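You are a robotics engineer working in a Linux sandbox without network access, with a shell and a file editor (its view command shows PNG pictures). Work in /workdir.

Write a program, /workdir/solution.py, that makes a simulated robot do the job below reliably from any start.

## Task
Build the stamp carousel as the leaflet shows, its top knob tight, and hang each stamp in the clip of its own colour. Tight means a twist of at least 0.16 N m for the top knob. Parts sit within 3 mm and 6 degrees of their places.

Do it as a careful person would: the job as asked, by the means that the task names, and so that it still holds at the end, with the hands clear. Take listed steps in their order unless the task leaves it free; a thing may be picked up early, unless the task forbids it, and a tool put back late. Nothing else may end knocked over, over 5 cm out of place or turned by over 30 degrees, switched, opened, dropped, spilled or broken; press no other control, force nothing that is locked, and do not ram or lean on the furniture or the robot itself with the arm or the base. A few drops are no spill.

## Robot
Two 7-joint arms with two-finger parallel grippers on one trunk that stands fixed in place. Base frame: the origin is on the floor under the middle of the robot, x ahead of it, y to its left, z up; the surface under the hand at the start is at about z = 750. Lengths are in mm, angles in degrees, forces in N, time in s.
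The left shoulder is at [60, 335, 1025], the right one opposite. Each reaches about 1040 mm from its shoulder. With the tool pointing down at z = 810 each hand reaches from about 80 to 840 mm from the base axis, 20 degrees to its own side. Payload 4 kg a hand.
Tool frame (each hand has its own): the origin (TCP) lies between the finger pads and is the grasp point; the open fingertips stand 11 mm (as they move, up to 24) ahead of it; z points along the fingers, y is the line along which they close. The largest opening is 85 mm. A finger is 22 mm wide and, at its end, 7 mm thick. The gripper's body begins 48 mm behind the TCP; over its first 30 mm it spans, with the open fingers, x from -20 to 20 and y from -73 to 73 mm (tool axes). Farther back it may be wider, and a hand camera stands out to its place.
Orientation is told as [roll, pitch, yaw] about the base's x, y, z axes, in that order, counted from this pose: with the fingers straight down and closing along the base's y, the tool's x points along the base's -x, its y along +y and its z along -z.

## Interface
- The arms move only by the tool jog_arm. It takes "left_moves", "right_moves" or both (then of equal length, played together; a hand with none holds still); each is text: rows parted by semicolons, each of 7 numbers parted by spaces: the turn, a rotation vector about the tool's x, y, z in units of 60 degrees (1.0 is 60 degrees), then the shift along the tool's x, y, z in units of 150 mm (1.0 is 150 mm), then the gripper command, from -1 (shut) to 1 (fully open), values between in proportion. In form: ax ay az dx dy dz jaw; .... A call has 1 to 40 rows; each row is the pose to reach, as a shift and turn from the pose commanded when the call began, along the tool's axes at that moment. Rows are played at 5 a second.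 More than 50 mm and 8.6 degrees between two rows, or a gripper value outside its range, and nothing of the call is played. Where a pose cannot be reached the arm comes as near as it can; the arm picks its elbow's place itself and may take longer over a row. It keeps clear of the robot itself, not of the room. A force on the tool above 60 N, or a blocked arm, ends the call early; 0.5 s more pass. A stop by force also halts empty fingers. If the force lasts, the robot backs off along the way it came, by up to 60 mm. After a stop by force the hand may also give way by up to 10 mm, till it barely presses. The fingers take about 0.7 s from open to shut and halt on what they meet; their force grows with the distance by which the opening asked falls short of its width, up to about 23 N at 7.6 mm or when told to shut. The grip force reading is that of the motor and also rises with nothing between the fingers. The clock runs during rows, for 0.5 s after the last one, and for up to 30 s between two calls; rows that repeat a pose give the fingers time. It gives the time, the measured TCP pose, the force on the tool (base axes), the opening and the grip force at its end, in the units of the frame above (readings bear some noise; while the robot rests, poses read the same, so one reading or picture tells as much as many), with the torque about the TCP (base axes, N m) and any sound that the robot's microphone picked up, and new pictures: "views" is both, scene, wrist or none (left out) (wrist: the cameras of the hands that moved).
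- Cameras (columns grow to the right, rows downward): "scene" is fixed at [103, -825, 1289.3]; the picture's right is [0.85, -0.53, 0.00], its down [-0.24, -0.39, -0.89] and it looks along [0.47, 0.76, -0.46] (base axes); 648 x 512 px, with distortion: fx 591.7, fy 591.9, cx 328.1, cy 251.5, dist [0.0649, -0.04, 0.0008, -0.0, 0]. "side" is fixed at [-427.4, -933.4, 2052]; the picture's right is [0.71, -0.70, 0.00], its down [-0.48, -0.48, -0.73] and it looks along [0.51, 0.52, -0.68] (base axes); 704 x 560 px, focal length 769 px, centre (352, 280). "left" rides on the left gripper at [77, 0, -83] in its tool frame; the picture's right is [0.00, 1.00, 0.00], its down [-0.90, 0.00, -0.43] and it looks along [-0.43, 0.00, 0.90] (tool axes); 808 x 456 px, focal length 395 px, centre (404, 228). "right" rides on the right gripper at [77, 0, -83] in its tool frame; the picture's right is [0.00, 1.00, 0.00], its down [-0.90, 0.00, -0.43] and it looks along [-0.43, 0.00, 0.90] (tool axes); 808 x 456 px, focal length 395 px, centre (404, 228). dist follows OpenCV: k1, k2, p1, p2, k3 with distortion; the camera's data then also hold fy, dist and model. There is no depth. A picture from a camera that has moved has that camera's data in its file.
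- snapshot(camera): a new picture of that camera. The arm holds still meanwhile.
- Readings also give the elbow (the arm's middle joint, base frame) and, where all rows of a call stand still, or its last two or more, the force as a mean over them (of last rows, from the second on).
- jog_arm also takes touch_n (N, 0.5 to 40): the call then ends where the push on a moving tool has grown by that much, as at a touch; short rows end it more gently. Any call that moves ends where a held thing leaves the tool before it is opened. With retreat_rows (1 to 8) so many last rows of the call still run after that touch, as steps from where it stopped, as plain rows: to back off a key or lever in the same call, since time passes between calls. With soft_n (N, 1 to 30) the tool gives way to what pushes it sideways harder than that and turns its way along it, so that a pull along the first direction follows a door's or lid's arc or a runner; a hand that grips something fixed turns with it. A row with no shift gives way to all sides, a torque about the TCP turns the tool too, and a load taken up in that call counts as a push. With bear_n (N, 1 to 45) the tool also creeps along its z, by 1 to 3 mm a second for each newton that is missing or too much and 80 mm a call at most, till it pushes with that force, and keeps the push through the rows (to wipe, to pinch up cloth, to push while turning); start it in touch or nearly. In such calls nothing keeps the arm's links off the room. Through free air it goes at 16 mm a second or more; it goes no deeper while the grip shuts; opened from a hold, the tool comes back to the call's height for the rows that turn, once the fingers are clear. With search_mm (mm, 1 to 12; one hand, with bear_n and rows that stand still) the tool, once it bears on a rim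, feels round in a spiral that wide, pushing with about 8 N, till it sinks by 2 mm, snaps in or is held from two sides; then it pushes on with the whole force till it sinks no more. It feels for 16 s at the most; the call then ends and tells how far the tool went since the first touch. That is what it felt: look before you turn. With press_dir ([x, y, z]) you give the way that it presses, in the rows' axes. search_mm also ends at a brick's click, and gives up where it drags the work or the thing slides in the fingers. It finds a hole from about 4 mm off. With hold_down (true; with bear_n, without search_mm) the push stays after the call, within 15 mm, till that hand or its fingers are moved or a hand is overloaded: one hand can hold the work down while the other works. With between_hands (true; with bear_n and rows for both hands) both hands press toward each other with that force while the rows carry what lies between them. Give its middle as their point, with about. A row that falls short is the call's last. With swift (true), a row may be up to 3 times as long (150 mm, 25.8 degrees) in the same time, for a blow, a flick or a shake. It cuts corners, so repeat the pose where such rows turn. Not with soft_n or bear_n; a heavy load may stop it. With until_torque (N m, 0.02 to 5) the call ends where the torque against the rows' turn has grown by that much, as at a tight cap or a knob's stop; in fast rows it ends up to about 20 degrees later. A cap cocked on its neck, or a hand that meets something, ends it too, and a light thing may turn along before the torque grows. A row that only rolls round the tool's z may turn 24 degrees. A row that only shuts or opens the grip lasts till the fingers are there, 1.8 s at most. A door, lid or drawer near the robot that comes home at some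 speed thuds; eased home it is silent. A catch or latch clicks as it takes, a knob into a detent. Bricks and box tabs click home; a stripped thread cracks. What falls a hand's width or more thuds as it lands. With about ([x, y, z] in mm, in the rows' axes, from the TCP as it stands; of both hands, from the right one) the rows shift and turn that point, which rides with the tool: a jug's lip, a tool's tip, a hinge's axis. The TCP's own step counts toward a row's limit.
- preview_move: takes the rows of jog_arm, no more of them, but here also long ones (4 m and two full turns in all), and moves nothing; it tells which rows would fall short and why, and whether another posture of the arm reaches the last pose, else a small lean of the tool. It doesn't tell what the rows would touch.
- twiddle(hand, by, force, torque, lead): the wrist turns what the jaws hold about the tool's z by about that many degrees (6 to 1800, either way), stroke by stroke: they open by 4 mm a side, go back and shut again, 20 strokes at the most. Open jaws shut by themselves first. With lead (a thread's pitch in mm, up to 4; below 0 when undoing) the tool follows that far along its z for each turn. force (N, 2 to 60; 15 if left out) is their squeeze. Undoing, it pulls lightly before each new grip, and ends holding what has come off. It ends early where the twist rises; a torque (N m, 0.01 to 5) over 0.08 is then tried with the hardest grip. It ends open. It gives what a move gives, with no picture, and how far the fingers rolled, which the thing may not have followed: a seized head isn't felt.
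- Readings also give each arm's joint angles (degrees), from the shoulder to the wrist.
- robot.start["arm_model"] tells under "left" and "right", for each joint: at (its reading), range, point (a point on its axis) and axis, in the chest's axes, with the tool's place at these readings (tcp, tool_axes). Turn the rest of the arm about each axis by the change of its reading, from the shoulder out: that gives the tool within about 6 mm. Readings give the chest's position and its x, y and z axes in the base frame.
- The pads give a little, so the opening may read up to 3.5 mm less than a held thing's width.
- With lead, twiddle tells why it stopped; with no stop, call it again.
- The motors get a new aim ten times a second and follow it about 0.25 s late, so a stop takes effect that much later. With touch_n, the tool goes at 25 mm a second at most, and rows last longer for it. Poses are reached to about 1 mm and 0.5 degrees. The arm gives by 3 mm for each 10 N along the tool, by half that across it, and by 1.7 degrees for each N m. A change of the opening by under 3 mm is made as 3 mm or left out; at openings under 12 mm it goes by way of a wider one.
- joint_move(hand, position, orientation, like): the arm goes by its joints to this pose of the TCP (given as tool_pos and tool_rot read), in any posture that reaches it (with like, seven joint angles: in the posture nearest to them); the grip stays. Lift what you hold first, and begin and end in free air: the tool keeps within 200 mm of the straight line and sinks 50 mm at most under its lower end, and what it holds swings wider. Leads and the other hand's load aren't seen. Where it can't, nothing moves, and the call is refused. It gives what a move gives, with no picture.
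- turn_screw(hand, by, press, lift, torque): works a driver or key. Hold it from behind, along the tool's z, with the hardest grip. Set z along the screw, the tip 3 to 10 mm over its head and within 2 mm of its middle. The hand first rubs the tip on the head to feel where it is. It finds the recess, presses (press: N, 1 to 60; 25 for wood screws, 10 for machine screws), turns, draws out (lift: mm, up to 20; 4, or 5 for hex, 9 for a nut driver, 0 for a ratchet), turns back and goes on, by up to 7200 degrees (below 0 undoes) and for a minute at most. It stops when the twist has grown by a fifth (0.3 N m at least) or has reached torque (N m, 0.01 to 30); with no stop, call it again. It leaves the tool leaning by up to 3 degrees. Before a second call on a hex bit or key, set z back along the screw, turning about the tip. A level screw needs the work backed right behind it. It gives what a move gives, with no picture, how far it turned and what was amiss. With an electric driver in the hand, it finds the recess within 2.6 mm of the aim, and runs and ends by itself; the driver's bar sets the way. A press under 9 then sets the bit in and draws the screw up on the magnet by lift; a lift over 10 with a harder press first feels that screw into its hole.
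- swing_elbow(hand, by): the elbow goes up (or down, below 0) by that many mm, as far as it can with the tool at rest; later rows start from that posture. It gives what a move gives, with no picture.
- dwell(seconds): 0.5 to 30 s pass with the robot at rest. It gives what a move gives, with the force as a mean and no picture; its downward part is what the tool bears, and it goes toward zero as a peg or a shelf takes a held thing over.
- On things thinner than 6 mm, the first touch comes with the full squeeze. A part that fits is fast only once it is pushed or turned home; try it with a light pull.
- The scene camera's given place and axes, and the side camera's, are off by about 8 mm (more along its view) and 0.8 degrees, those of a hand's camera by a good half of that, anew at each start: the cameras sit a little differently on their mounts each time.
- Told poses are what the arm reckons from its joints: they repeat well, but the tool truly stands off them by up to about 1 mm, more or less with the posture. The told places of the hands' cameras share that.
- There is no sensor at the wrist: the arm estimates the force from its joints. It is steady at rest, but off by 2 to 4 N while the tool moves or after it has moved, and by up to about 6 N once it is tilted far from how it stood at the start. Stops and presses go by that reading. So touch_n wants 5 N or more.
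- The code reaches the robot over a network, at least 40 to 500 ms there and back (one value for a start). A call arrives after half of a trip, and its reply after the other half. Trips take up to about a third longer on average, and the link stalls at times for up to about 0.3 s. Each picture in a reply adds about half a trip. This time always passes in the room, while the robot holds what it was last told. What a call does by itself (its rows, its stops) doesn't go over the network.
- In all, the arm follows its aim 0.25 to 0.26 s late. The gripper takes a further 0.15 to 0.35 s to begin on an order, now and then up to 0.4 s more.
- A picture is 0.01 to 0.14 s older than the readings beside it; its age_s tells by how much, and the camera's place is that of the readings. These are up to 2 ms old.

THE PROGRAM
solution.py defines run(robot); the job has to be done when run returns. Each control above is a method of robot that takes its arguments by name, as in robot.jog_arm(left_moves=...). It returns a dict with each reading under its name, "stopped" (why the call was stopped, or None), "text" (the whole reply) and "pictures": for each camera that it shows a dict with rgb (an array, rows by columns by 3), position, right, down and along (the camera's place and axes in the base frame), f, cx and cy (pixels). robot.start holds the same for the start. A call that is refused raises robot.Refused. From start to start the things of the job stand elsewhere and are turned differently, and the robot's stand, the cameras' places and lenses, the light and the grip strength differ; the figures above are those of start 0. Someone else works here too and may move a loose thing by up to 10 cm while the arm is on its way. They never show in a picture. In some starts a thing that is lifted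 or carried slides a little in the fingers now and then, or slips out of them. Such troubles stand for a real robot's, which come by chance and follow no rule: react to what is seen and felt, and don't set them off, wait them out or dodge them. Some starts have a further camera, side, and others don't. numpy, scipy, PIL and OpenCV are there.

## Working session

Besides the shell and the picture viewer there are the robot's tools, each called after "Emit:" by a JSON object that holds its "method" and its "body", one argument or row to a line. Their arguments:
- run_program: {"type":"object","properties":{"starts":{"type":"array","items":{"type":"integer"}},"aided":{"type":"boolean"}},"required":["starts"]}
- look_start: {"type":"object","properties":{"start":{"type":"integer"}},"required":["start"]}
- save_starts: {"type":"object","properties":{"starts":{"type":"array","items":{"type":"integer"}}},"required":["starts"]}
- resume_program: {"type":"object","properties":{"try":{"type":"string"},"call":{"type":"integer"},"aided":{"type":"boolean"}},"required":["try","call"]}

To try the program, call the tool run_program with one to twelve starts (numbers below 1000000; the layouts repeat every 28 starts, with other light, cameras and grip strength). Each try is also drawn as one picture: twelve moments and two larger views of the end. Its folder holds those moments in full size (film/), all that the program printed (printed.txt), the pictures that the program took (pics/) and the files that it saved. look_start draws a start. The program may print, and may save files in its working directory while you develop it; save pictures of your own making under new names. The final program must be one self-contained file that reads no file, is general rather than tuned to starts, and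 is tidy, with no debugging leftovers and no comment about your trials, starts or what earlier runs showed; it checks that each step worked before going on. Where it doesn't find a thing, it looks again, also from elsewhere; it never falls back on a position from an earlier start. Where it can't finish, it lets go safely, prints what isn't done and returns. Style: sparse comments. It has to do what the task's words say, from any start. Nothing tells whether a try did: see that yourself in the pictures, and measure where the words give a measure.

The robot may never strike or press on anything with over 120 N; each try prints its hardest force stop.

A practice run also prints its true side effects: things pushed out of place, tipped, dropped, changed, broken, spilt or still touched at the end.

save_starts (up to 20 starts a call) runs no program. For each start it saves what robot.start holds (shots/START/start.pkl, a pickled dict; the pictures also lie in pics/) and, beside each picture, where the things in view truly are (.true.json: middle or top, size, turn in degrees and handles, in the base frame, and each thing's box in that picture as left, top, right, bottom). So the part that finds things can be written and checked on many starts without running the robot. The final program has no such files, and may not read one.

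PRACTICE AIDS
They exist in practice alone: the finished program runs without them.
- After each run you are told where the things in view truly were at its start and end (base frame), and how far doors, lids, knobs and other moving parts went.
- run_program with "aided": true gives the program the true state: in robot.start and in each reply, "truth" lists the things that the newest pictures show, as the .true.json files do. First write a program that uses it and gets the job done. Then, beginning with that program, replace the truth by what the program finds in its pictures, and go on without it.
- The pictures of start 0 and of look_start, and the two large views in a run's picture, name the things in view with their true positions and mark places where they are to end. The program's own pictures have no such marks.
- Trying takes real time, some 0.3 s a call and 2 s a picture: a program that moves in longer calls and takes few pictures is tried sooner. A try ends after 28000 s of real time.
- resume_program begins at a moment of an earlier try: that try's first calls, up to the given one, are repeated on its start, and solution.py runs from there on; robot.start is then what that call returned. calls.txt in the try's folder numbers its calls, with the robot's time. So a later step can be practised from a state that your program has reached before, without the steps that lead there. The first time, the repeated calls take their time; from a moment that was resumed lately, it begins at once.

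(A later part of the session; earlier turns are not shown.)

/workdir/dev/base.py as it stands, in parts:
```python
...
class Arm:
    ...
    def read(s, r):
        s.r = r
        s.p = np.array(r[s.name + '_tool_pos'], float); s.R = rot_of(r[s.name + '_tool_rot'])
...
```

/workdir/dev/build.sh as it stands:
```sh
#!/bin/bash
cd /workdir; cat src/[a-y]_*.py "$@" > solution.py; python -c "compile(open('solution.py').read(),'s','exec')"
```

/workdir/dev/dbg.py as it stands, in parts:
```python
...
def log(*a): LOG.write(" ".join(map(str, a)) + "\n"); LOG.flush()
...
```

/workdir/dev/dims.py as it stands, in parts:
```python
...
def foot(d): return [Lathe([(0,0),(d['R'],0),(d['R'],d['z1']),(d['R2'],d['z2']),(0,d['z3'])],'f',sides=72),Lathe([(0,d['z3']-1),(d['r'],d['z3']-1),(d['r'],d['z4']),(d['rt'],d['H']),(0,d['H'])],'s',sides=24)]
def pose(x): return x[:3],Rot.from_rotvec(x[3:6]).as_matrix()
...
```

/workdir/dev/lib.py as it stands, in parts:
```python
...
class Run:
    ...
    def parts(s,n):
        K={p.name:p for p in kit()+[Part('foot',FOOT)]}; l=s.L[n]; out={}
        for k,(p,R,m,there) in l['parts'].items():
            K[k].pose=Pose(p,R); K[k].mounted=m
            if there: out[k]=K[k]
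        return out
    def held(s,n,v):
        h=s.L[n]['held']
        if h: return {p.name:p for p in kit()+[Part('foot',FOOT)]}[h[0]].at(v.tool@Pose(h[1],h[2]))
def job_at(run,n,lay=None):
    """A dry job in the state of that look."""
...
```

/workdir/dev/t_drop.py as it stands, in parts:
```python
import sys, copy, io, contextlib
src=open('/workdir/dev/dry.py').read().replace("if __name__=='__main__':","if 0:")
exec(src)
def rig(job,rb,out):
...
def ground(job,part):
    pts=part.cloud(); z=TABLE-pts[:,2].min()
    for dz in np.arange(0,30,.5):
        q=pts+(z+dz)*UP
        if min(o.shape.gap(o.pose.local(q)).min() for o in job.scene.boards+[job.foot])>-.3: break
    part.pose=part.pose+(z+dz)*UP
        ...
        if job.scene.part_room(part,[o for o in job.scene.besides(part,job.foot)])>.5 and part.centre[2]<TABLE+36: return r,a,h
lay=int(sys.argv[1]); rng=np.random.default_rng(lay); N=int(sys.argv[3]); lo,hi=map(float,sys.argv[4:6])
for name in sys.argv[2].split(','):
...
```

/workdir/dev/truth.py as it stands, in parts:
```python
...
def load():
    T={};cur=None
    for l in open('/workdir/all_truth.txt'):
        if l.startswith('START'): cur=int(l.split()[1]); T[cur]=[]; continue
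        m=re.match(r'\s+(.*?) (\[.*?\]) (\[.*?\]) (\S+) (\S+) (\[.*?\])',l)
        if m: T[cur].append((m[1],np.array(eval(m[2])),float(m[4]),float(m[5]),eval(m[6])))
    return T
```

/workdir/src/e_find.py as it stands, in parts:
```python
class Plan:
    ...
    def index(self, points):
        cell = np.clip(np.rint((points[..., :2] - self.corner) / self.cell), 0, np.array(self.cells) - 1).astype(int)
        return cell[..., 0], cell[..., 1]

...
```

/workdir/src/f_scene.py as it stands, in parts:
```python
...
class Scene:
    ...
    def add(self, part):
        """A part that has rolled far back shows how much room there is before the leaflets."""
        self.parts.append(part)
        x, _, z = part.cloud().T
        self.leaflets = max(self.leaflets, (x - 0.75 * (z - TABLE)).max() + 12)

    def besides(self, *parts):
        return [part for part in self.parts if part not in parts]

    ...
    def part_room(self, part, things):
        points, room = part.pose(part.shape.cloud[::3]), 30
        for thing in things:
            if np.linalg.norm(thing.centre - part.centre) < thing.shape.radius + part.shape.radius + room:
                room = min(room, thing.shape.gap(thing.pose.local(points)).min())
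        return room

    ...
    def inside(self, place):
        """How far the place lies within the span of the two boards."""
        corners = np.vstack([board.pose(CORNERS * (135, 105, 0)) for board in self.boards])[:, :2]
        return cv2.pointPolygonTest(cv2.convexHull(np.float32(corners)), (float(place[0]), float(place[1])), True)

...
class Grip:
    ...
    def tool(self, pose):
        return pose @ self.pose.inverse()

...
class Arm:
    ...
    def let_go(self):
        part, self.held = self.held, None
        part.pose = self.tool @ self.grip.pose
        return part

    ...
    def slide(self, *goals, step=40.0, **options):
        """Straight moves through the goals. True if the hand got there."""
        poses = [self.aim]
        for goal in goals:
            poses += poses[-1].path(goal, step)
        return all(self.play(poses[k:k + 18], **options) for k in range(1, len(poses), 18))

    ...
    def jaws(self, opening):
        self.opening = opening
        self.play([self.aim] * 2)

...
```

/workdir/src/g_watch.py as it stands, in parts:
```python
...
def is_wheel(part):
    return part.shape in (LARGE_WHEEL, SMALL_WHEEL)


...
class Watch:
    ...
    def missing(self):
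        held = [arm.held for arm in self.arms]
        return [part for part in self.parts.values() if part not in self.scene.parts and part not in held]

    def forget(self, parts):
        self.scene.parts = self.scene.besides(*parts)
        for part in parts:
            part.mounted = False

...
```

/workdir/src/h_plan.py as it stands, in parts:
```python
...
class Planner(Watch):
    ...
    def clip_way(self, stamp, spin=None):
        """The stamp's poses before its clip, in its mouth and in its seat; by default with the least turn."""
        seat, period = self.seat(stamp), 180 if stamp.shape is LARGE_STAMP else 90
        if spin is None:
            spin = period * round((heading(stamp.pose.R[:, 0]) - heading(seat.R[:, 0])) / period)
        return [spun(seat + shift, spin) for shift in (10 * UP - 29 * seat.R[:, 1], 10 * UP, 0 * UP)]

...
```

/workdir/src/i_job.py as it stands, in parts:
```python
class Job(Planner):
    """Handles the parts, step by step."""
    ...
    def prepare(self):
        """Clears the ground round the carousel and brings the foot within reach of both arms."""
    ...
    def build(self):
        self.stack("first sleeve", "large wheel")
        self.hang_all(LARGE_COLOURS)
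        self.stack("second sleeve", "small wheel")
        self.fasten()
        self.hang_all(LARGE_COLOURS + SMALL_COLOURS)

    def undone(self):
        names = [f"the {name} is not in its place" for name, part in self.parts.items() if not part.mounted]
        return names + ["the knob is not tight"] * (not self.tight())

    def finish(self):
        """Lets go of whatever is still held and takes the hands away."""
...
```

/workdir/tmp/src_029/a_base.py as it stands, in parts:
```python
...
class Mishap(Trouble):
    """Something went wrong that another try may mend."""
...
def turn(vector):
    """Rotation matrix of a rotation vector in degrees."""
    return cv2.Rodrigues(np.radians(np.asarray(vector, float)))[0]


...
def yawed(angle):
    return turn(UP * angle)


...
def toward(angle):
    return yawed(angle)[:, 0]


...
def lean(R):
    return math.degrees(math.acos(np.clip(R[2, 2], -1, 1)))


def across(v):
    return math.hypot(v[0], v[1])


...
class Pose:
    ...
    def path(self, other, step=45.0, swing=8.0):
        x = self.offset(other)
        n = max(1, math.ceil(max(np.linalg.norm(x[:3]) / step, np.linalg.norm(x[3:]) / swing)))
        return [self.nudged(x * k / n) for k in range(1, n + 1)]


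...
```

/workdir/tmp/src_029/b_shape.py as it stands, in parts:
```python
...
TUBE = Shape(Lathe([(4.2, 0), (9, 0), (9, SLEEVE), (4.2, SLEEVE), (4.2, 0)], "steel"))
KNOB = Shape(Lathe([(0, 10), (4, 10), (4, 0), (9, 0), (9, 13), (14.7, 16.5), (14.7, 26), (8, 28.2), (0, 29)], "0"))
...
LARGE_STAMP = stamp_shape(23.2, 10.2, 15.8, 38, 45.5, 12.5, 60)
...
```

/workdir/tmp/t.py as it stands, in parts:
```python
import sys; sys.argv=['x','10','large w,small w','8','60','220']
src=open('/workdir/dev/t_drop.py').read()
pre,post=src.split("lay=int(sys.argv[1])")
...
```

```bash
cd /workdir && ls shots | tr '\n' ' '; echo; python - <<'E'
import glob,os,pickle
L={}
for d in sorted(glob.glob('runs/0[23]*_start*')):
    if os.path.exists(d+'/looks.pkl') and not d.startswith(('runs/028','runs/020')):
        try: l=pickle.load(open(d+'/looks.pkl','rb'))
        except Exception: continue
        ok=[x for x in l if len(x['parts'])==14 and all(v[3] for v in x['parts'].values()) and not any(v[2] for v in x['parts'].values())]
        if ok: L[int(d.split('start')[1])%28]=(d[5:],ok[0]['n'])
print(len(L),dict(sorted(L.items())))
pickle.dump(L,open('tmp/lays.pkl','wb'))
E
```

```text
0 1 10 11 12 13 14 15 16 17 18 19 2 20 21 22 23 24 25 26 27 3 4 5 6 7 8 9 
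27 {0: ('021_start28', 29), 1: ('027_start1', 29), 2: ('027_start2', 28), 3: ('021_start31', 29), 4: ('027_start4', 29), 5: ('022_start117', 29), 6: ('023_start6', 30), 7: ('030_start63', 29), 8: ('023_start8', 30), 9: ('023_start9', 29), 10: ('030_start66', 29), 11: ('029_start39', 29), 12: ('023_start12', 29), 13: ('030_start69', 28), 14: ('026_start14', 29), 15: ('027_start15', 55), 16: ('026_start16', 29), 17: ('021_start45', 28), 18: ('026_start18', 29), 20: ('030_start76', 29), 21: ('029_start49', 28), 22: ('027_start22', 30), 23: ('027_start51', 30), 24: ('029_start52', 29), 25: ('027_start25', 29), 26: ('029_start54', 30), 27: ('027_start27', 29)}
```

```bash
cd /workdir && export OMP_NUM_THREADS=1 OPENBLAS_NUM_THREADS=1 && cat > dev/t_mc.py <<'E'
# python dev/t_mc.py seed lay...  -> whole dry jobs with noisy estimates, slips and moved parts
import sys, io, contextlib, collections, traceback
src=open('/workdir/dev/t_drop.py').read(); exec(src[:src.index('lay=int(sys.argv[1])')])
LAYS=pickle.load(open('tmp/lays.pkl','rb'))
def rest_at(job,part,rng,place,keep=False):
    for k in range(300):
        if part.shape is KNOB: l,s=rng.choice([0,68,68,68,180]),0
        elif part.shape is TUBE: l,s=rng.choice([0,90,90,90]),0
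        elif is_wheel(part): l,s=rng.choice([0,0,0,0,180]),0
        elif part.shape is LARGE_STAMP: l,s=rng.choice([0,93,93]),rng.choice([90,270])
        else: l,s=rng.choice([0,89,89]),rng.choice([0,90,180,270])
        R=part.pose.R if keep else yawed(rng.uniform(0,360))@turn([0,l,0])@yawed(s)
        c=np.r_[place[:2],0]+(50 if keep else rng.uniform(0,90+k))*toward(rng.uniform(0,360))
        if job.scene.inside(c)<-40 or c[0]>job.scene.back-20: continue
        old=part.pose; part.pose=Pose(c-R@part.shape.centre,R); ground(job,part)
        if job.scene.part_room(part,job.scene.besides(part,job.foot))>.5 and across(part.centre-job.foot.pose.p)>(25 if lean(R)>45 else 72)+45*is_wheel(part)+70*keep: return True
        part.pose=old
def mc(lay,seed):
    rng=np.random.default_rng(seed*100+lay); R=Run(LAYS[lay][0]); job=job_at(R,LAYS[lay][1]); rb=job.arms[0].robot; out=[]; rig(job,rb,out)
    bias=rng.uniform(-1.5,1); slips=[3]
    def noise(p): 
        if p is not job.foot and not p.mounted:
            ground(job,p); p.pose=Pose(p.centre+np.r_[rng.normal(0,.7,2),bias]-yawed(a:=rng.normal(0,2))@p.pose.R@p.shape.centre,yawed(a)@p.pose.R)
    _pd=job.put_down
    def put_down(arm,avoid=None):
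        p=arm.held; _pd(arm,avoid); noise(p)
    job.put_down=put_down
    def hunt():
        for p in job.missing(): job.scene.add(p); noise(p)
    job.hunt=hunt
    def seated(part,views):
        if part in job.scene.parts: part.mounted=True
        return part.mounted
    for arm in job.arms:
        def swing(goal,posture,arm=arm,_s=arm.swing):
            if arm.held and arm.held is not job.foot and slips[0] and rng.random()<.1:
                slips[0]-=1; p=arm.let_go(); arm.jaws(arm.grip.width+9)
                rest_at(job,p,rng,arm.aim.p+rng.random()*(goal.p-arm.aim.p)); out.append('SLIP(%s r%.0f L%.0f)'%(p.name[:6],across(p.centre-job.foot.pose.p),lean(p.pose.R))); raise Mishap('slip')
            return _s(goal,posture)
        arm.swing=swing
    moved=rng.choice(list(job.parts)); _cp=job.check_pick; todo=[job.parts[moved]]
    def check_pick(arm,part):
        if part in todo and not part.mounted:
            todo.clear()
            if rest_at(job,part,rng,part.centre,True): job.forget([part]); out.append('MOVED'); raise Mishap('moved')
        return _cp(arm,part)
    job.check_pick=check_pick
    f=io.StringIO(); t=time.time()
    with contextlib.redirect_stdout(f):
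        try: job.prepare(); job.build()
        except Trouble as e: print('TROUBLE',e)
        except Exception: print(traceback.format_exc())
        job.finish()
    msgs=collections.Counter(m for m in f.getvalue().split('\n') if m not in('','slip','moved'))
    top=collections.Counter(o.split('/')[0] for o in out if '/' in o).most_common(1)[0]
    bad=job.undone() or top[1]>7 or msgs
    print(lay,seed,'%.0fs'%(time.time()-t),'FAIL' if job.undone() else 'ok',len(out),top,dict(msgs) or '',', '.join(out) if bad else '',flush=True)
if __name__=='__main__':
    for seed in map(int,sys.argv[1].split(',')):
        for lay in (map(int,sys.argv[2:]) if sys.argv[2:] else sorted(LAYS)): mc(lay,seed)
E
nohup python dev/t_mc.py 1,3 > tmp/mc1.txt 2>&1 &
nohup python dev/t_mc.py 2,4 > tmp/mc2.txt 2>&1 &
sleep 560; cat tmp/mc1.txt tmp/mc2.txt | cut -c1-900
```

```text
0 1 29s ok 26 ('knob', 4)  
1 1 28s ok 23 ('purp', 6)  
2 1 15s ok 21 ('oran', 3)  
3 1 28s ok 22 ('blue', 3)  
4 1 25s ok 29 ('gree', 6)  
5 1 23s ok 21 ('firs', 3) {'the left hand found no way there': 1} foot/r t0, firs/l t0, SLIP(first  r36 L90), firs/r L90 t-45, firs/r t0, larg/l t0, gree/l t0, blue/l t0, yell/l L12 t-34, yell/l t0, red /l L88 t58, seco/r t0, MOVED, seco/r t0, smal/r t0, knob/r t0, teal/r t0, oran/r t-25, pink/r t0, purp/r L92 t45, purp/r t0
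6 1 15s ok 20 ('blue', 4)  
7 1 19s ok 23 ('firs', 4)  
8 1 23s ok 23 ('blue', 4)  
9 1 22s ok 24 ('red ', 3)  
10 1 20s ok 23 ('red ', 4)  
11 1 27s ok 30 ('gree', 4)  
12 1 20s ok 24 ('larg', 3)  
13 1 13s ok 21 ('gree', 3)  
14 1 18s ok 28 ('teal', 5)  
15 1 21s ok 26 ('red ', 4)  
16 1 26s ok 29 ('pink', 7)  
17 1 35s ok 28 ('seco', 5)  
18 1 21s ok 27 ('blue', 4)  
20 1 20s ok 27 ('yell', 3)  
21 1 19s ok 20 ('yell', 2)  
22 1 22s ok 29 ('red ', 7)  
23 1 17s ok 20 ('purp', 3)  
24 1 27s ok 23 ('red ', 5)  
25 1 26s ok 35 ('yell', 6)  
0 2 27s ok 27 ('firs', 3)  
1 2 26s ok 25 ('knob', 3)  
2 2 15s ok 17 ('oran', 3)  
3 2 32s ok 26 ('blue', 5)  
4 2 17s ok 22 ('red ', 3)  
5 2 22s ok 18 ('yell', 2) {'the left hand found no way there': 1} foot/r t0, firs/l t0, larg/l t0, gree/l t0, blue/l t0, yell/l L12 t-34, yell/l t0, red /l L88 t58, seco/r t0, smal/r t0, knob/r t0, teal/r t0, oran/r t-25, pink/r t0, MOVED, pink/r t0, purp/r L92 t45, purp/r t0
6 2 14s ok 19 ('blue', 3)  
7 2 23s ok 24 ('pink', 4)  
8 2 19s ok 24 ('red ', 3)  
9 2 24s ok 22 ('larg', 3)  
10 2 31s ok 25 ('yell', 4)  
11 2 20s ok 22 ('gree', 3)  
12 2 12s ok 17 ('red ', 2)  
13 2 14s ok 19 ('gree', 3)  
14 2 15s ok 22 ('firs', 3)  
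```

```bash
cd /workdir && sleep 575; tail -n +26 tmp/mc1.txt | cut -c1-900; tail -n +16 tmp/mc2.txt | cut -c1-900; ps aux | grep t_mc | head -3
```

```text
26 1 17s ok 24 ('firs', 5)  
27 1 36s ok 24 ('red ', 3)  
0 3 23s ok 22 ('gree', 3)  
1 3 13s ok 21 ('purp', 3)  
2 3 12s ok 17 ('oran', 3)  
3 3 38s ok 28 ('blue', 4)  
4 3 16s ok 27 ('red ', 6)  
5 3 34s ok 27 ('gree', 3) {'the left hand found no way there': 1} foot/r t0, firs/l t0, larg/l t0, gree/l t0, SLIP(green  r74 L93), DRAG gree/l L93 t-68, gree/l L93 t-58, gree/l t0, blue/l t0, yell/l L12 t-34, SLIP(yellow r243 L93), yell/l L93 t-58, yell/l t0, red /l L88 t58, seco/r t0, smal/r t0, knob/r t0, SLIP(knob r94 L68), knob/r L68 t-34, knob/r t0, teal/r t0, oran/r t-25, pink/r t0, purp/r L92 t45, MOVED, purp/r L92 t45, purp/r t0
6 3 11s ok 19 ('blue', 2)  
7 3 39s ok 27 ('yell', 4)  
8 3 58s ok 30 ('blue', 4)  
9 3 16s ok 22 ('teal', 4)  
10 3 219s ok 26 ('gree', 4) {'there is no way to take the purple stamp': 13} foot/r t0, firs/l t0, larg/l t0, MOVED, larg/l t0, yell/l t0, gree/l t0, SLIP(green  r129 L93), gree/l L93 t-125, gree/l L90 t-58, gree/l t0, red /l L17 t0, blue/l L88 t58, blue/l t0, seco/r t0, smal/r L9 t0, knob/r t0, teal/r t0, purp/r t0, SLIP(purple r72 L89), pink/r t0, oran/r t0, DRAG purp/r L89 t114, purp/r L89 t-125, purp/r L90 t58, purp/r t0
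11 3 29s ok 28 ('gree', 3)  
12 3 13s ok 20 ('firs', 4)  
15 2 599s FAIL 19 ('oran', 3) {'there is no way to take the purple stamp': 41} foot/r t0, firs/l t0, larg/l t0, red /l t0, MOVED, red /l t0, blue/l t0, gree/l t0, yell/l t0, seco/r t0, smal/r t0, knob/r t0, pink/r t0, purp/r t0, SLIP(purple r25 L89), teal/r t0, oran/r L91 t-115, oran/r L90 t45, oran/r t0
16 2 18s ok 26 ('pink', 6)  
17 2 22s ok 30 ('teal', 5)  
18 2 16s ok 22 ('gree', 4)  
20 2 19s ok 25 ('oran', 5)  
21 2 17s ok 21 ('seco', 4)  
22 2 17s ok 28 ('yell', 4)  
23 2 20s ok 26 ('oran', 4)  
24 2 13s ok 22 ('red ', 3)  
25 2 18s ok 30 ('blue', 4)  
26 2 19s ok 23 ('blue', 4)  
27 2 19s ok 28 ('red ', 4)  
0 4 22s ok 22 ('gree', 4)  
agent     9911  0.0  0.0   4320  2660 ?        S    08:56   0:00 grep t_mc
```

```bash
cd /workdir && cat > dev/inj2.py <<'E'


INJ = dict(rng=None, left=["pink stamp", "teal stamp", "orange stamp", "purple stamp", "knob", "second sleeve", "red stamp"])
def _drop(job, arm, goal):
    if INJ["rng"] is None: INJ["rng"] = np.random.default_rng(int(abs(job.arms[0].first.tool.p).sum() * 10))
    r = INJ["rng"]
    if arm.held.name in INJ["left"]:
        INJ["left"].remove(arm.held.name)
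        arm.slide(goal(r)); part, arm.held = arm.held, None; arm.jaws(arm.grip.width + 9); part.pose = arm.tool @ arm.grip.pose
        log("INJ drop", part.name, part.centre); raise Mishap("test drop of the " + part.name)
def _hang(self, arm, _f=Job.hang):
    way = [arm.grip.tool(p) for p in self.clip_way(arm.held)]
    _drop(self, arm, lambda r: arm.aim + (way[0].p - arm.aim.p) * r.uniform(0, 1) + (way[1].p - way[0].p) * r.uniform(0, 0.2))
    return _f(self, arm)
def _lower(self, arm, pose, _f=Job.lower):
    _drop(self, arm, lambda r: arm.aim + r.uniform(3, 30) * toward(r.uniform(0, 360)))
    return _f(self, arm, pose)
Job.hang, Job.lower = _hang, _lower
E
dev/build.sh dev/dbg.py dev/inj2.py; sleep 420; tail -n +41 tmp/mc1.txt | cut -c1-900; tail -n +29 tmp/mc2.txt | cut -c1-900
```

```text
13 3 33s ok 31 ('red ', 7)  
14 3 12s ok 19 ('blue', 3)  
15 3 21s ok 22 ('gree', 3)  
16 3 17s ok 20 ('pink', 4)  
17 3 14s ok 22 ('gree', 3)  
18 3 15s ok 21 ('gree', 3)  
20 3 19s ok 29 ('yell', 5)  
21 3 21s ok 20 ('yell', 2)  
22 3 15s ok 24 ('yell', 4)  
23 3 15s ok 20 ('purp', 3)  
24 3 15s ok 24 ('firs', 4)  
25 3 50s ok 35 ('gree', 4)  
26 3 33s ok 26 ('teal', 5)  
27 3 16s ok 21 ('red ', 3)  
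1 4 20s ok 28 ('firs', 5)  
2 4 20s ok 23 ('oran', 3)  
3 4 21s ok 24 ('blue', 4)  
4 4 26s ok 25 ('blue', 4)  
5 4 23s ok 24 ('red ', 7) {'the left hand found no way there': 1} foot/r t0, firs/l t0, larg/l t0, gree/l t0, blue/l t0, yell/l L12 t-34, yell/l t0, red /l L88 t58, MOVED, red /l L88 t-58, red /l L88 t58, red /r t0, SLIP(red st r170 L93), red /r L93 t90, red /l L90 t45, red /l t0, seco/r t0, smal/r t0, knob/r t0, teal/r t0, oran/r t-25, pink/r t0, purp/r L92 t45, purp/r t0
6 4 11s ok 21 ('blue', 3)  
7 4 15s ok 20 ('gree', 3)  
8 4 14s ok 19 ('larg', 2)  
9 4 157s ok 26 ('firs', 4) {'there is no way to take the first sleeve': 6} foot/r t0, firs/r t0, SLIP(first  r27 L90), DRAG firs/r L90 t-45, firs/r L90 t-90, firs/r L90 t58, firs/r t0, larg/l L6 t0, gree/l t0, blue/l t0, yell/r t0, red /l L88 t-115, red /l L90 t-58, red /l t0, seco/l t0, smal/r t0, knob/r t0, purp/r t0, pink/r t0, oran/r t0, MOVED, oran/r t0, teal/r L92 t45, teal/r t0, SLIP(teal s r163 L0), teal/r t0
10 4 13s ok 17 ('blue', 2)  
11 4 24s ok 28 ('red ', 5)  
12 4 39s ok 24 ('red ', 5) {'there is no way to take the red stamp': 1} foot/r t0, firs/l t0, larg/l t0, gree/l t0, blue/l L11 t0, yell/l L15 t0, red /l L92 t45, SLIP(red st r236 L93), red /l L93 t-58, SLIP(red st r200 L0), red /l t0, SLIP(red st r78 L93), DRAG red /l L93 t-68, red /l L93 t-58, red /l t0, seco/r t0, smal/r t0, knob/r t0, oran/r t0, purp/r t0, pink/r t0, MOVED, pink/r t0, teal/r t0
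13 4 16s ok 27 ('gree', 4)  
14 4 13s ok 21 ('blue', 4)  
15 4 21s ok 26 ('teal', 7)  
16 4 17s ok 25 ('teal', 4)  
17 4 23s ok 24 ('gree', 4)  
```

Emit:
{"method": "run_program", "body": {
  "starts": [61,62,64,80],
  "aided": true
}}

```text
start 61: the program ran to its end; ended at 2144 s after 940 calls; force stops 0; side effects: none; picture: runs/031_start61/film.png
truly, at the start (base frame, mm): carousel foot middle [503.0, -77.0, 834.0], turned -133.0 degrees; spindle sleeve middle [468.0, 47.0, 776.0], turned -2.0 degrees; large clip wheel middle [510.0, 265.0, 766.0], turned 175.0 degrees; red handled stamp middle [235.0, 37.0, 762.0], turned 157.0 degrees; yellow handled stamp middle [245.0, 241.0, 784.0], turned -150.0 degrees; green handled stamp middle [290.0, 174.0, 788.0], turned -105.0 degrees; blue handled stamp middle [528.0, 122.0, 788.0], turned 147.0 degrees; spindle sleeve middle [537.0, -243.0, 776.0], turned -129.0 degrees; small clip wheel middle [493.0, -380.0, 766.0], turned 157.0 degrees; pink handled stamp middle [390.0, -417.0, 783.0], turned -81.0 degrees; orange handled stamp middle [263.0, -329.0, 783.0], turned -160.0 degrees; teal handled stamp middle [365.0, -356.0, 783.0], turned 82.0 degrees; purple handled stamp middle [263.0, -503.0, 762.0], turned 178.0 degrees; top knob middle [487.0, -254.0, 772.0], turned -89.0 degrees; small stamp board middle [373.0, -352.0, 754.0], turned -89.0 degrees; large stamp board middle [401.0, 184.0, 754.0], turned -88.0 degrees
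truly, at the end (base frame, mm): carousel foot middle [445.0, -30.0, 834.0], turned -133.0 degrees; spindle sleeve middle [445.0, -30.0, 794.0], turned 2.0 degrees; large clip wheel middle [445.0, -30.0, 828.0], turned 44.0 degrees; red handled stamp middle [491.0, 14.0, 814.0], turned 134.0 degrees; yellow handled stamp middle [401.0, 16.0, 814.0], turned -145.0 degrees; green handled stamp middle [398.0, -75.0, 814.0], turned -53.0 degrees; blue handled stamp middle [489.0, -76.0, 814.0], turned 48.0 degrees; spindle sleeve middle [445.0, -31.0, 863.0], turned -113.0 degrees; small clip wheel middle [445.0, -31.0, 897.0], turned 92.0 degrees; pink handled stamp middle [444.0, 10.0, 887.0], turned 95.0 degrees; orange handled stamp middle [405.0, -32.0, 887.0], turned -89.0 degrees; teal handled stamp middle [446.0, -71.0, 887.0], turned 7.0 degrees; purple handled stamp middle [486.0, -30.0, 887.0], turned -1.0 degrees; top knob middle [445.0, -30.0, 921.0], turned -94.0 degrees; small stamp board middle [373.0, -352.0, 754.0], turned -89.0 degrees; large stamp board middle [401.0, 184.0, 754.0], turned -88.0 degrees
the left hand found no way there
the left hand found no way there
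the left hand found no way there
the way for the red stamp has changed
test drop of the red stamp
test drop of the second sleeve
test drop of the knob
test drop of the teal stamp
test drop of the pink stamp
test drop of the orange stamp
test drop of the purple stamp
The carousel is built and all stamps hang.

start 62: the program ran to its end; ended at 2278 s after 1039 calls; force stops 0; side effects: none; picture: runs/031_start62/film.png
truly, at the start (base frame, mm): carousel foot middle [450.0, 9.0, 834.0], turned -179.0 degrees; spindle sleeve middle [303.0, 229.0, 758.0], turned 102.0 degrees; large clip wheel middle [594.0, 199.0, 766.0], turned -128.0 degrees; red handled stamp middle [394.0, 179.0, 788.0], turned -122.0 degrees; yellow handled stamp middle [462.0, 320.0, 788.0], turned 139.0 degrees; green handled stamp middle [309.0, 156.0, 780.0], turned -20.0 degrees; blue handled stamp middle [372.0, 373.0, 762.0], turned 169.0 degrees; spindle sleeve middle [484.0, -149.0, 776.0], turned -9.0 degrees; small clip wheel middle [503.0, -323.0, 766.0], turned 162.0 degrees; pink handled stamp middle [428.0, -203.0, 783.0], turned 171.0 degrees; orange handled stamp middle [358.0, -138.0, 762.0], turned 115.0 degrees; teal handled stamp middle [387.0, -282.0, 783.0], turned -47.0 degrees; purple handled stamp middle [335.0, -352.0, 783.0], turned -145.0 degrees; top knob middle [609.0, -170.0, 764.0], turned -92.0 degrees; large stamp board middle [474.0, 239.0, 754.0], turned -77.0 degrees; small stamp board middle [450.0, -282.0, 754.0], turned -91.0 degrees
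truly, at the end (base frame, mm): carousel foot middle [450.0, 9.0, 834.0], turned -179.0 degrees; spindle sleeve middle [450.0, 10.0, 794.0], turned -121.0 degrees; large clip wheel middle [450.0, 9.0, 828.0], turned 162.0 degrees; red handled stamp middle [389.0, 29.0, 814.0], turned -107.0 degrees; yellow handled stamp middle [431.0, -52.0, 814.0], turned -18.0 degrees; green handled stamp middle [511.0, -10.0, 814.0], turned 71.0 degrees; blue handled stamp middle [470.0, 70.0, 814.0], turned 163.0 degrees; spindle sleeve middle [450.0, 9.0, 863.0], turned -102.0 degrees; small clip wheel middle [450.0, 9.0, 897.0], turned -155.0 degrees; pink handled stamp middle [413.0, -8.0, 887.0], turned -75.0 degrees; orange handled stamp middle [467.0, -27.0, 887.0], turned -154.0 degrees; teal handled stamp middle [487.0, 26.0, 887.0], turned -70.0 degrees; purple handled stamp middle [433.0, 45.0, 887.0], turned -67.0 degrees; top knob middle [450.0, 9.0, 921.0], turned 60.0 degrees; small stamp board middle [450.0, -282.0, 754.0], turned -91.0 degrees; large stamp board middle [474.0, 239.0, 754.0], turned -77.0 degrees
test drop of the red stamp
test drop of the second sleeve
the second sleeve was not found
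the second sleeve was not found
test drop of the knob
test drop of the purple stamp
the way for the purple stamp has changed
test drop of the pink stamp
test drop of the teal stamp
test drop of the orange stamp
The carousel is built and all stamps hang.

start 64: the program ran to its end; ended at 1698 s after 530 calls; force stops 0; side effects: none; picture: runs/031_start64/film.png
truly, at the start (base frame, mm): carousel foot middle [584.0, 42.0, 834.0], turned 100.0 degrees; spindle sleeve middle [586.0, 194.0, 758.0], turned 174.0 degrees; large clip wheel middle [629.0, 397.0, 766.0], turned -79.0 degrees; red handled stamp middle [504.0, 411.0, 788.0], turned -98.0 degrees; yellow handled stamp middle [372.0, 430.0, 780.0], turned 1.0 degrees; green handled stamp middle [453.0, 330.0, 788.0], turned 52.0 degrees; blue handled stamp middle [427.0, 255.0, 788.0], turned 36.0 degrees; spindle sleeve middle [480.0, -181.0, 784.0], turned 155.0 degrees; small clip wheel middle [647.0, -261.0, 766.0], turned 41.0 degrees; pink handled stamp middle [581.0, -91.0, 775.0], turned 172.0 degrees; orange handled stamp middle [530.0, -251.0, 783.0], turned 174.0 degrees; teal handled stamp middle [342.0, -156.0, 762.0], turned 13.0 degrees; purple handled stamp middle [388.0, -313.0, 783.0], turned 59.0 degrees; top knob middle [542.0, -309.0, 772.0], turned -91.0 degrees; large stamp board middle [559.0, 338.0, 754.0], turned -96.0 degrees; small stamp board middle [518.0, -219.0, 754.0], turned -90.0 degrees
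truly, at the end (base frame, mm): carousel foot middle [475.0, 0.0, 834.0], turned 102.0 degrees; spindle sleeve middle [474.0, 0.0, 794.0], turned -75.0 degrees; large clip wheel middle [474.0, 0.0, 828.0], turned 153.0 degrees; red handled stamp middle [418.0, 30.0, 814.0], turned -118.0 degrees; yellow handled stamp middle [445.0, -58.0, 815.0], turned -26.0 degrees; green handled stamp middle [531.0, -29.0, 814.0], turned 63.0 degrees; blue handled stamp middle [505.0, 59.0, 815.0], turned 152.0 degrees; spindle sleeve middle [486.0, 27.0, 851.0], turned -68.0 degrees; small clip wheel middle [647.0, -261.0, 766.0], turned 41.0 degrees; pink handled stamp middle [581.0, -91.0, 775.0], turned 172.0 degrees; orange handled stamp middle [530.0, -251.0, 783.0], turned 174.0 degrees; teal handled stamp middle [342.0, -156.0, 762.0], turned 13.0 degrees; purple handled stamp middle [388.0, -313.0, 783.0], turned 59.0 degrees; top knob middle [542.0, -309.0, 772.0], turned -91.0 degrees; small stamp board middle [518.0, -219.0, 754.0], turned -90.0 degrees; large stamp board middle [559.0, 338.0, 754.0], turned -96.0 degrees
the foot could not be taken
test drop of the red stamp
test drop of the second sleeve
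the second sleeve was not found
the second sleeve was not found
the second sleeve was not found
the second sleeve was not found
the second sleeve was not found
the second sleeve was not found
the second sleeve could not be mounted
Not done: the small wheel is not in its place; the pink stamp is not in its place; the orange stamp is not in its place; the teal stamp is not in its place; the purple stamp is not in its place; the knob is not in its place; the second sleeve is not in its place; the knob is not tight

start 80: the program ran to its end; ended at 1755 s after 697 calls; force stops 0; side effects: none; picture: runs/031_start80/film.png
truly, at the start (base frame, mm): carousel foot middle [672.0, -53.0, 834.0], turned -99.0 degrees; spindle sleeve middle [483.0, 137.0, 784.0], turned 68.0 degrees; large clip wheel middle [666.0, 226.0, 766.0], turned 61.0 degrees; red handled stamp middle [390.0, 245.0, 762.0], turned 95.0 degrees; yellow handled stamp middle [539.0, 264.0, 788.0], turned -16.0 degrees; green handled stamp middle [415.0, 173.0, 785.0], turned -29.0 degrees; blue handled stamp middle [479.0, 35.0, 762.0], turned 19.0 degrees; spindle sleeve middle [482.0, -356.0, 784.0], turned 56.0 degrees; small clip wheel middle [678.0, -413.0, 766.0], turned -118.0 degrees; pink handled stamp middle [408.0, -243.0, 775.0], turned -174.0 degrees; orange handled stamp middle [533.0, -418.0, 783.0], turned 146.0 degrees; teal handled stamp middle [501.0, -469.0, 783.0], turned 156.0 degrees; purple handled stamp middle [688.0, -264.0, 783.0], turned -17.0 degrees; top knob middle [528.0, -303.0, 772.0], turned -42.0 degrees; large stamp board middle [567.0, 180.0, 754.0], turned -101.0 degrees; small stamp board middle [555.0, -365.0, 754.0], turned -90.0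 degrees
truly, at the end (base frame, mm): carousel foot middle [475.0, -1.0, 834.0], turned -99.0 degrees; spindle sleeve middle [475.0, -1.0, 794.0], turned -83.0 degrees; large clip wheel middle [475.0, -1.0, 828.0], turned -3.0 degrees; red handled stamp middle [539.0, -4.0, 814.0], turned 87.0 degrees; yellow handled stamp middle [477.0, 63.0, 814.0], turned 167.0 degrees; green handled stamp middle [410.0, 2.0, 815.0], turned -92.0 degrees; blue handled stamp middle [472.0, -66.0, 814.0], turned -3.0 degrees; spindle sleeve middle [410.0, 128.0, 758.0], turned 43.0 degrees; small clip wheel middle [678.0, -413.0, 766.0], turned -118.0 degrees; pink handled stamp middle [408.0, -243.0, 775.0], turned -174.0 degrees; orange handled stamp middle [533.0, -418.0, 783.0], turned 146.0 degrees; teal handled stamp middle [501.0, -469.0, 783.0], turned 156.0 degrees; purple handled stamp middle [688.0, -264.0, 783.0], turned -17.0 degrees; top knob middle [528.0, -303.0, 772.0], turned -42.0 degrees; small stamp board middle [555.0, -365.0, 754.0], turned -90.0 degrees
test drop of the red stamp
test drop of the second sleeve
there is no way to take the second sleeve
there is no way to take the second sleeve
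the second sleeve was not found
the second sleeve could not be taken
the second sleeve could not be taken
the second sleeve could not be taken
the second sleeve could not be taken
the second sleeve was not found
the second sleeve could not be taken
the second sleeve could not be taken
the second sleeve could not be taken
the second sleeve could not be taken
the second sleeve could not be taken
the second sleeve could not be mounted
Not done: the small wheel is not in its place; the pink stamp is not in its place; the orange stamp is not in its place; the teal stamp is not in its place; the purple stamp is not in its place; the knob is not in its place; the second sleeve is not in its place; the knob is not tight
```

```bash
cd /workdir; for s in 62 64 80; do echo "--- $s"; awk '/INJ drop second/{p=1} /INJ drop knob/{p=0} p' runs/031_start$s/log.txt | grep -E '^(!!|INJ d|    found|    doubted|    seated|== (pick|drag))' | cut -c1-200 | uniq -c | head -60; done
```

```text
--- 62
      1 INJ drop second sleeve [431.7  11.4 961.1]
      1 !! slip_on: test drop of the second sleeve
      1     seated second sleeve False 0.10 [431.7  11.4 935.1] lean 0.1 yaw 54.9
      1     found second sleeve NOT [(282, [366.0, 20.0, 758.0], 90)]
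      1     seated second sleeve False 0.12 [431.7  11.4 935.1] lean 0.1 yaw 54.9
      1     found second sleeve NOT [(294, [366.0, 20.0, 758.0], 90)]
      1     seated second sleeve False 0.00 [431.7  11.4 935.1] lean 0.1 yaw 54.9
      1     found second sleeve NOT [(308, [366.0, 20.0, 758.0], 90)]
      1     seated second sleeve False 0.00 [431.7  11.4 935.1] lean 0.1 yaw 54.9
      1     found second sleeve NOT [(314, [366.0, 20.0, 758.0], 90)]
      1     seated second sleeve False 0.00 [431.7  11.4 935.1] lean 0.1 yaw 54.9
      1     found second sleeve NOT [(321, [366.0, 20.0, 758.0], 90)]
      1     seated second sleeve False 0.00 [431.7  11.4 935.1] lean 0.1 yaw 54.9
      1     found second sleeve NOT [(328, [366.0, 20.0, 758.0], 90)]
      1     seated second sleeve False 0.14 [431.7  11.4 935.1] lean 0.1 yaw 54.9
      1     found second sleeve NOT [(335, [366.0, 20.0, 758.0], 90)]
      1     seated second sleeve False 0.06 [431.7  11.4 935.1] lean 0.1 yaw 54.9
      1     seated second sleeve False 0.08 [431.7  11.4 935.1] lean 0.1 yaw 54.9
      1     seated second sleeve False 0.07 [431.7  11.4 935.1] lean 0.1 yaw 54.9
      1     found second sleeve NOT [(353, [366.0, 20.0, 758.0], 90)]
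      1     seated second sleeve False 0.00 [431.7  11.4 935.1] lean 0.1 yaw 54.9
      1     found second sleeve NOT [(365, [366.0, 20.0, 758.0], 90)]
      1     seated second sleeve False 0.00 [431.7  11.4 935.1] lean 0.1 yaw 54.9
      1     found second sleeve [365.5  20.8 757.5] lean 90 yaw 2 0.59 label 0.00 [(378, [366.0, 20.0, 758.0], 90)]
      1 == drag cpu 111 wall 1347
      1 == pick second sleeve left lean 90 tilt -65 cam 45 PINCH [365.5  20.8 758.9]
      1     found second sleeve [320.5  98.8 758.9] lean 90 yaw 64 0.76 label 0.00 [(400, [320.0, 99.0, 758.0], 90)]
      1 == pick second sleeve left lean 90 tilt 45 cam -131  [320.5  98.8 758.9]
      1     found second sleeve [410.1 158.7 783.4] lean 0 yaw -2 0.74 label 0.00 [(428, [410.0, 159.0, 784.0], 0)]
      1 == pick second sleeve left lean 0 tilt 0 cam 133  [410.1 158.7 784. ]
      1     seated second sleeve True 0.72 [449.6   8.8 837.1] lean 0.3 yaw 91.8
      1 == pick small wheel right lean 0 tilt 0 cam 12  [ 502.9 -322.3  766.6]
      1     seated small wheel True 0.78 [450.2   9.6 889. ] lean 0.1 yaw -155.2
      1 == pick knob right lean 0 tilt 0 cam 26  [ 608.7 -169.5  764.5]
--- 64
      1 INJ drop second sleeve [485.6  27.3 961.5]
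      1 !! slip_on: test drop of the second sleeve
      1     seated second sleeve False 0.05 [485.7  27.3 935.5] lean 0.3 yaw 131.5
      1     found second sleeve NOT [(261, [486.0, 27.0, 851.0], 0)]
      1     seated second sleeve False 0.00 [485.7  27.3 935.5] lean 0.3 yaw 131.5
      1     found second sleeve NOT [(273, [486.0, 27.0, 851.0], 0)]
      1     seated second sleeve False 0.18 [485.7  27.3 935.5] lean 0.3 yaw 131.5
      1     found second sleeve NOT [(287, [486.0, 27.0, 851.0], 0)]
      1     seated second sleeve False 0.00 [485.7  27.3 935.5] lean 0.3 yaw 131.5
      1     found second sleeve NOT [(294, [486.0, 27.0, 851.0], 0)]
      1     seated second sleeve False 0.00 [485.7  27.3 935.5] lean 0.3 yaw 131.5
      1     found second sleeve NOT [(300, [486.0, 27.0, 851.0], 0)]
      1     seated second sleeve False 0.00 [485.7  27.3 935.5] lean 0.3 yaw 131.5
      1     found second sleeve NOT [(307, [486.0, 27.0, 851.0], 0)]
      1     seated second sleeve False 0.00 [485.7  27.3 935.5] lean 0.3 yaw 131.5
      1     found second sleeve NOT [(313, [486.0, 27.0, 851.0], 0)]
      2     seated second sleeve False 0.09 [485.7  27.3 935.5] lean 0.3 yaw 131.5
      1     seated second sleeve False 0.05 [485.7  27.3 935.5] lean 0.3 yaw 131.5
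      1     found second sleeve NOT [(334, [486.0, 27.0, 851.0], 0)]
      1     seated second sleeve False 0.00 [485.7  27.3 935.5] lean 0.3 yaw 131.5
      1     found second sleeve NOT [(346, [486.0, 27.0, 851.0], 0)]
      1     seated second sleeve False 0.19 [485.7  27.3 935.5] lean 0.3 yaw 131.5
      1     found second sleeve NOT [(359, [486.0, 27.0, 851.0], 0)]
      1     seated second sleeve False 0.00 [485.7  27.3 935.5] lean 0.3 yaw 131.5
      1     found second sleeve NOT [(366, [486.0, 27.0, 851.0], 0)]
      1     seated second sleeve False 0.00 [485.7  27.3 935.5] lean 0.3 yaw 131.5
      1     found second sleeve NOT [(372, [486.0, 27.0, 851.0], 0)]
      1     seated second sleeve False 0.00 [485.7  27.3 935.5] lean 0.3 yaw 131.5
      1     found second sleeve NOT [(379, [486.0, 27.0, 851.0], 0)]
      1     seated second sleeve False 0.00 [485.7  27.3 935.5] lean 0.3 yaw 131.5
      1     found second sleeve NOT [(385, [486.0, 27.0, 851.0], 0)]
      1     seated second sleeve False 0.06 [485.7  27.3 935.5] lean 0.3 yaw 131.5
      1     seated second sleeve False 0.07 [485.7  27.3 935.5] lean 0.3 yaw 131.5
      1     found second sleeve NOT [(398, [486.0, 27.0, 851.0], 0)]
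      1     seated second sleeve False 0.00 [485.7  27.3 935.5] lean 0.3 yaw 131.5
      1     found second sleeve NOT [(410, [486.0, 27.0, 851.0], 0)]
      1     seated second sleeve False 0.26 [485.7  27.3 935.5] lean 0.3 yaw 131.5
      1     found second sleeve NOT [(423, [486.0, 27.0, 851.0], 0)]
      1     seated second sleeve False 0.00 [485.7  27.3 935.5] lean 0.3 yaw 131.5
      1     found second sleeve NOT [(430, [486.0, 27.0, 851.0], 0)]
      1     seated second sleeve False 0.00 [485.7  27.3 935.5] lean 0.3 yaw 131.5
      1     found second sleeve NOT [(436, [486.0, 27.0, 851.0], 0)]
      1     seated second sleeve False 0.00 [485.7  27.3 935.5] lean 0.3 yaw 131.5
      1     found second sleeve NOT [(443, [486.0, 27.0, 851.0], 0)]
      1     seated second sleeve False 0.00 [485.7  27.3 935.5] lean 0.3 yaw 131.5
      1     found second sleeve NOT [(449, [486.0, 27.0, 851.0], 0)]
      1     seated second sleeve False 0.08 [485.7  27.3 935.5] lean 0.3 yaw 131.5
      1     seated second sleeve False 0.15 [485.7  27.3 935.5] lean 0.3 yaw 131.5
      1     seated second sleeve False 0.05 [485.7  27.3 935.5] lean 0.3 yaw 131.5
      1     found second sleeve NOT [(470, [486.0, 27.0, 851.0], 0)]
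      1     seated second sleeve False 0.00 [485.7  27.3 935.5] lean 0.3 yaw 131.5
      1     found second sleeve NOT [(482, [486.0, 27.0, 851.0], 0)]
      1     seated second sleeve False 0.23 [485.7  27.3 935.5] lean 0.3 yaw 131.5
      1     found second sleeve NOT [(495, [486.0, 27.0, 851.0], 0)]
      1     seated second sleeve False 0.00 [485.7  27.3 935.5] lean 0.3 yaw 131.5
      1     found second sleeve NOT [(502, [486.0, 27.0, 851.0], 0)]
      1     seated second sleeve False 0.00 [485.7  27.3 935.5] lean 0.3 yaw 131.5
      1     found second sleeve NOT [(508, [486.0, 27.0, 851.0], 0)]
      1     seated second sleeve False 0.00 [485.7  27.3 935.5] lean 0.3 yaw 131.5
      1     found second sleeve NOT [(515, [486.0, 27.0, 851.0], 0)]
--- 80
      1 INJ drop second sleeve [468.5  13.7 962. ]
      1 !! slip_on: test drop of the second sleeve
      1     seated second sleeve False 0.11 [468.5  13.7 936. ] lean 0.0 yaw 131.0
      1     found second sleeve NOT [(343, [448.0, 68.0, 764.0], 103)]
      1     seated second sleeve False 0.20 [468.5  13.7 936. ] lean 0.0 yaw 131.0
      1     found second sleeve [448.6  68.7 763.7] lean 103 yaw -63 0.71 label 0.00 [(355, [448.0, 68.0, 764.0], 103)]
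      1 == drag cpu 69 wall 1126
      1 !! make_room: there is no way to take the second sleeve
      1     found second sleeve [448.5  68.7 763.5] lean 102 yaw -27 0.68 label 0.00 [(361, [448.0, 68.0, 764.0], 103)]
      1 == drag cpu 92 wall 1196
      1 !! make_room: there is no way to take the second sleeve
      1     found second sleeve [446.4  70.  768.3] lean 90 yaw -43 0.57 label 0.00 [(367, [448.0, 68.0, 764.0], 103)]
      1 == drag cpu 120 wall 1278
      1 == pick second sleeve right lean 90 tilt -90 cam 135 PINCH [446.4  70.  768.7]
      1     found second sleeve NOT [(389, [431.0, 155.0, 758.0], 90)]
      1     found second sleeve NOT [(401, [431.0, 155.0, 758.0], 90)]
      1     found second sleeve NOT [(415, [431.0, 155.0, 758.0], 90)]
      1     found second sleeve NOT [(421, [431.0, 155.0, 758.0], 90)]
      1     found second sleeve NOT [(428, [431.0, 155.0, 758.0], 90)]
      1     found second sleeve NOT [(435, [431.0, 155.0, 758.0], 90)]
      1     found second sleeve NOT [(442, [431.0, 155.0, 758.0], 90)]
      1     seated second sleeve False 0.18 [413.7 176.  768.5] lean 89.3 yaw -69.6
      1     found second sleeve [435.  158.7 769.3] lean 93 yaw 18 0.62 label 0.00 [(456, [431.0, 155.0, 758.0], 90)]
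      1 == pick second sleeve left lean 87 tilt 58 cam -48  [435.  158.7 769.3]
      1 !! pick: the second sleeve could not be taken
      1     found second sleeve [432.6 155.2 766.9] lean 90 yaw -17 0.57 label 0.00 [(474, [428.0, 152.0, 758.0], 90)]
      1 == pick second sleeve left lean 90 tilt 115 cam 136  [432.6 155.2 766.9]
      1 !! pick: the second sleeve could not be taken
      1     found second sleeve [435.8 157.4 766.9] lean 90 yaw 132 0.61 label 0.00 [(492, [433.0, 156.0, 759.0], 90)]
      1 == pick second sleeve right lean 90 tilt 58 cam -47  [435.8 157.4 766.9]
      1 !! pick: the second sleeve could not be taken
      1     found second sleeve [437.8 160.5 766.9] lean 90 yaw 134 0.57 label 0.00 [(511, [435.0, 158.0, 758.0], 90)]
      1 == pick second sleeve right lean 90 tilt 90 cam -40  [437.8 160.5 766.9]
      1 !! pick: the second sleeve could not be taken
      1     found second sleeve NOT [(530, [437.0, 161.0, 758.0], 90)]
      1     found second sleeve NOT [(542, [437.0, 161.0, 758.0], 90)]
      1     found second sleeve NOT [(556, [437.0, 161.0, 758.0], 90)]
      1     found second sleeve NOT [(562, [437.0, 161.0, 758.0], 90)]
      1     found second sleeve NOT [(569, [437.0, 161.0, 758.0], 90)]
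      1     found second sleeve NOT [(576, [437.0, 161.0, 758.0], 90)]
      1     found second sleeve NOT [(583, [437.0, 161.0, 758.0], 90)]
      1     seated second sleeve False 0.45 [417.9 177.2 766.9] lean 90.0 yaw 134.4
      1     found second sleeve [440.5 163.8 767. ] lean 90 yaw 138 0.61 label 0.00 [(597, [437.0, 161.0, 758.0], 90)]
      1 == pick second sleeve left lean 90 tilt -90 cam 140  [440.5 163.8 767. ]
      1 !! pick: the second sleeve could not be taken
      1     found second sleeve [401.  116.3 766.9] lean 90 yaw 155 0.57 label 0.00 [(615, [400.0, 115.0, 758.0], 90)]
      1 == pick second sleeve right lean 90 tilt -58 cam -37  [401.  116.3 766.9]
      1 !! pick: the second sleeve could not be taken
      1     found second sleeve [406.7 123.1 766.9] lean 90 yaw 142 0.57 label 0.00 [(634, [406.0, 124.0, 758.0], 90)]
      1 == pick second sleeve right lean 90 tilt 58 cam 139  [406.7 123.1 766.9]
      1 !! pick: the second sleeve could not be taken
      1     found second sleeve [411.9 133.2 766.9] lean 90 yaw 138 0.61 label 0.00 [(653, [412.0, 135.0, 758.0], 90)]
      1 == pick second sleeve left lean 90 tilt 58 cam 146  [411.9 133.2 766.9]
      1 !! pick: the second sleeve could not be taken
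      1     found second sleeve [408.5 128.3 766.9] lean 90 yaw 152 0.58 label 0.00 [(671, [409.0, 130.0, 758.0], 90)]
      1 == pick second sleeve left lean 90 tilt -58 cam -41  [408.5 128.3 766.9]
      1 !! pick: the second sleeve could not be taken
```

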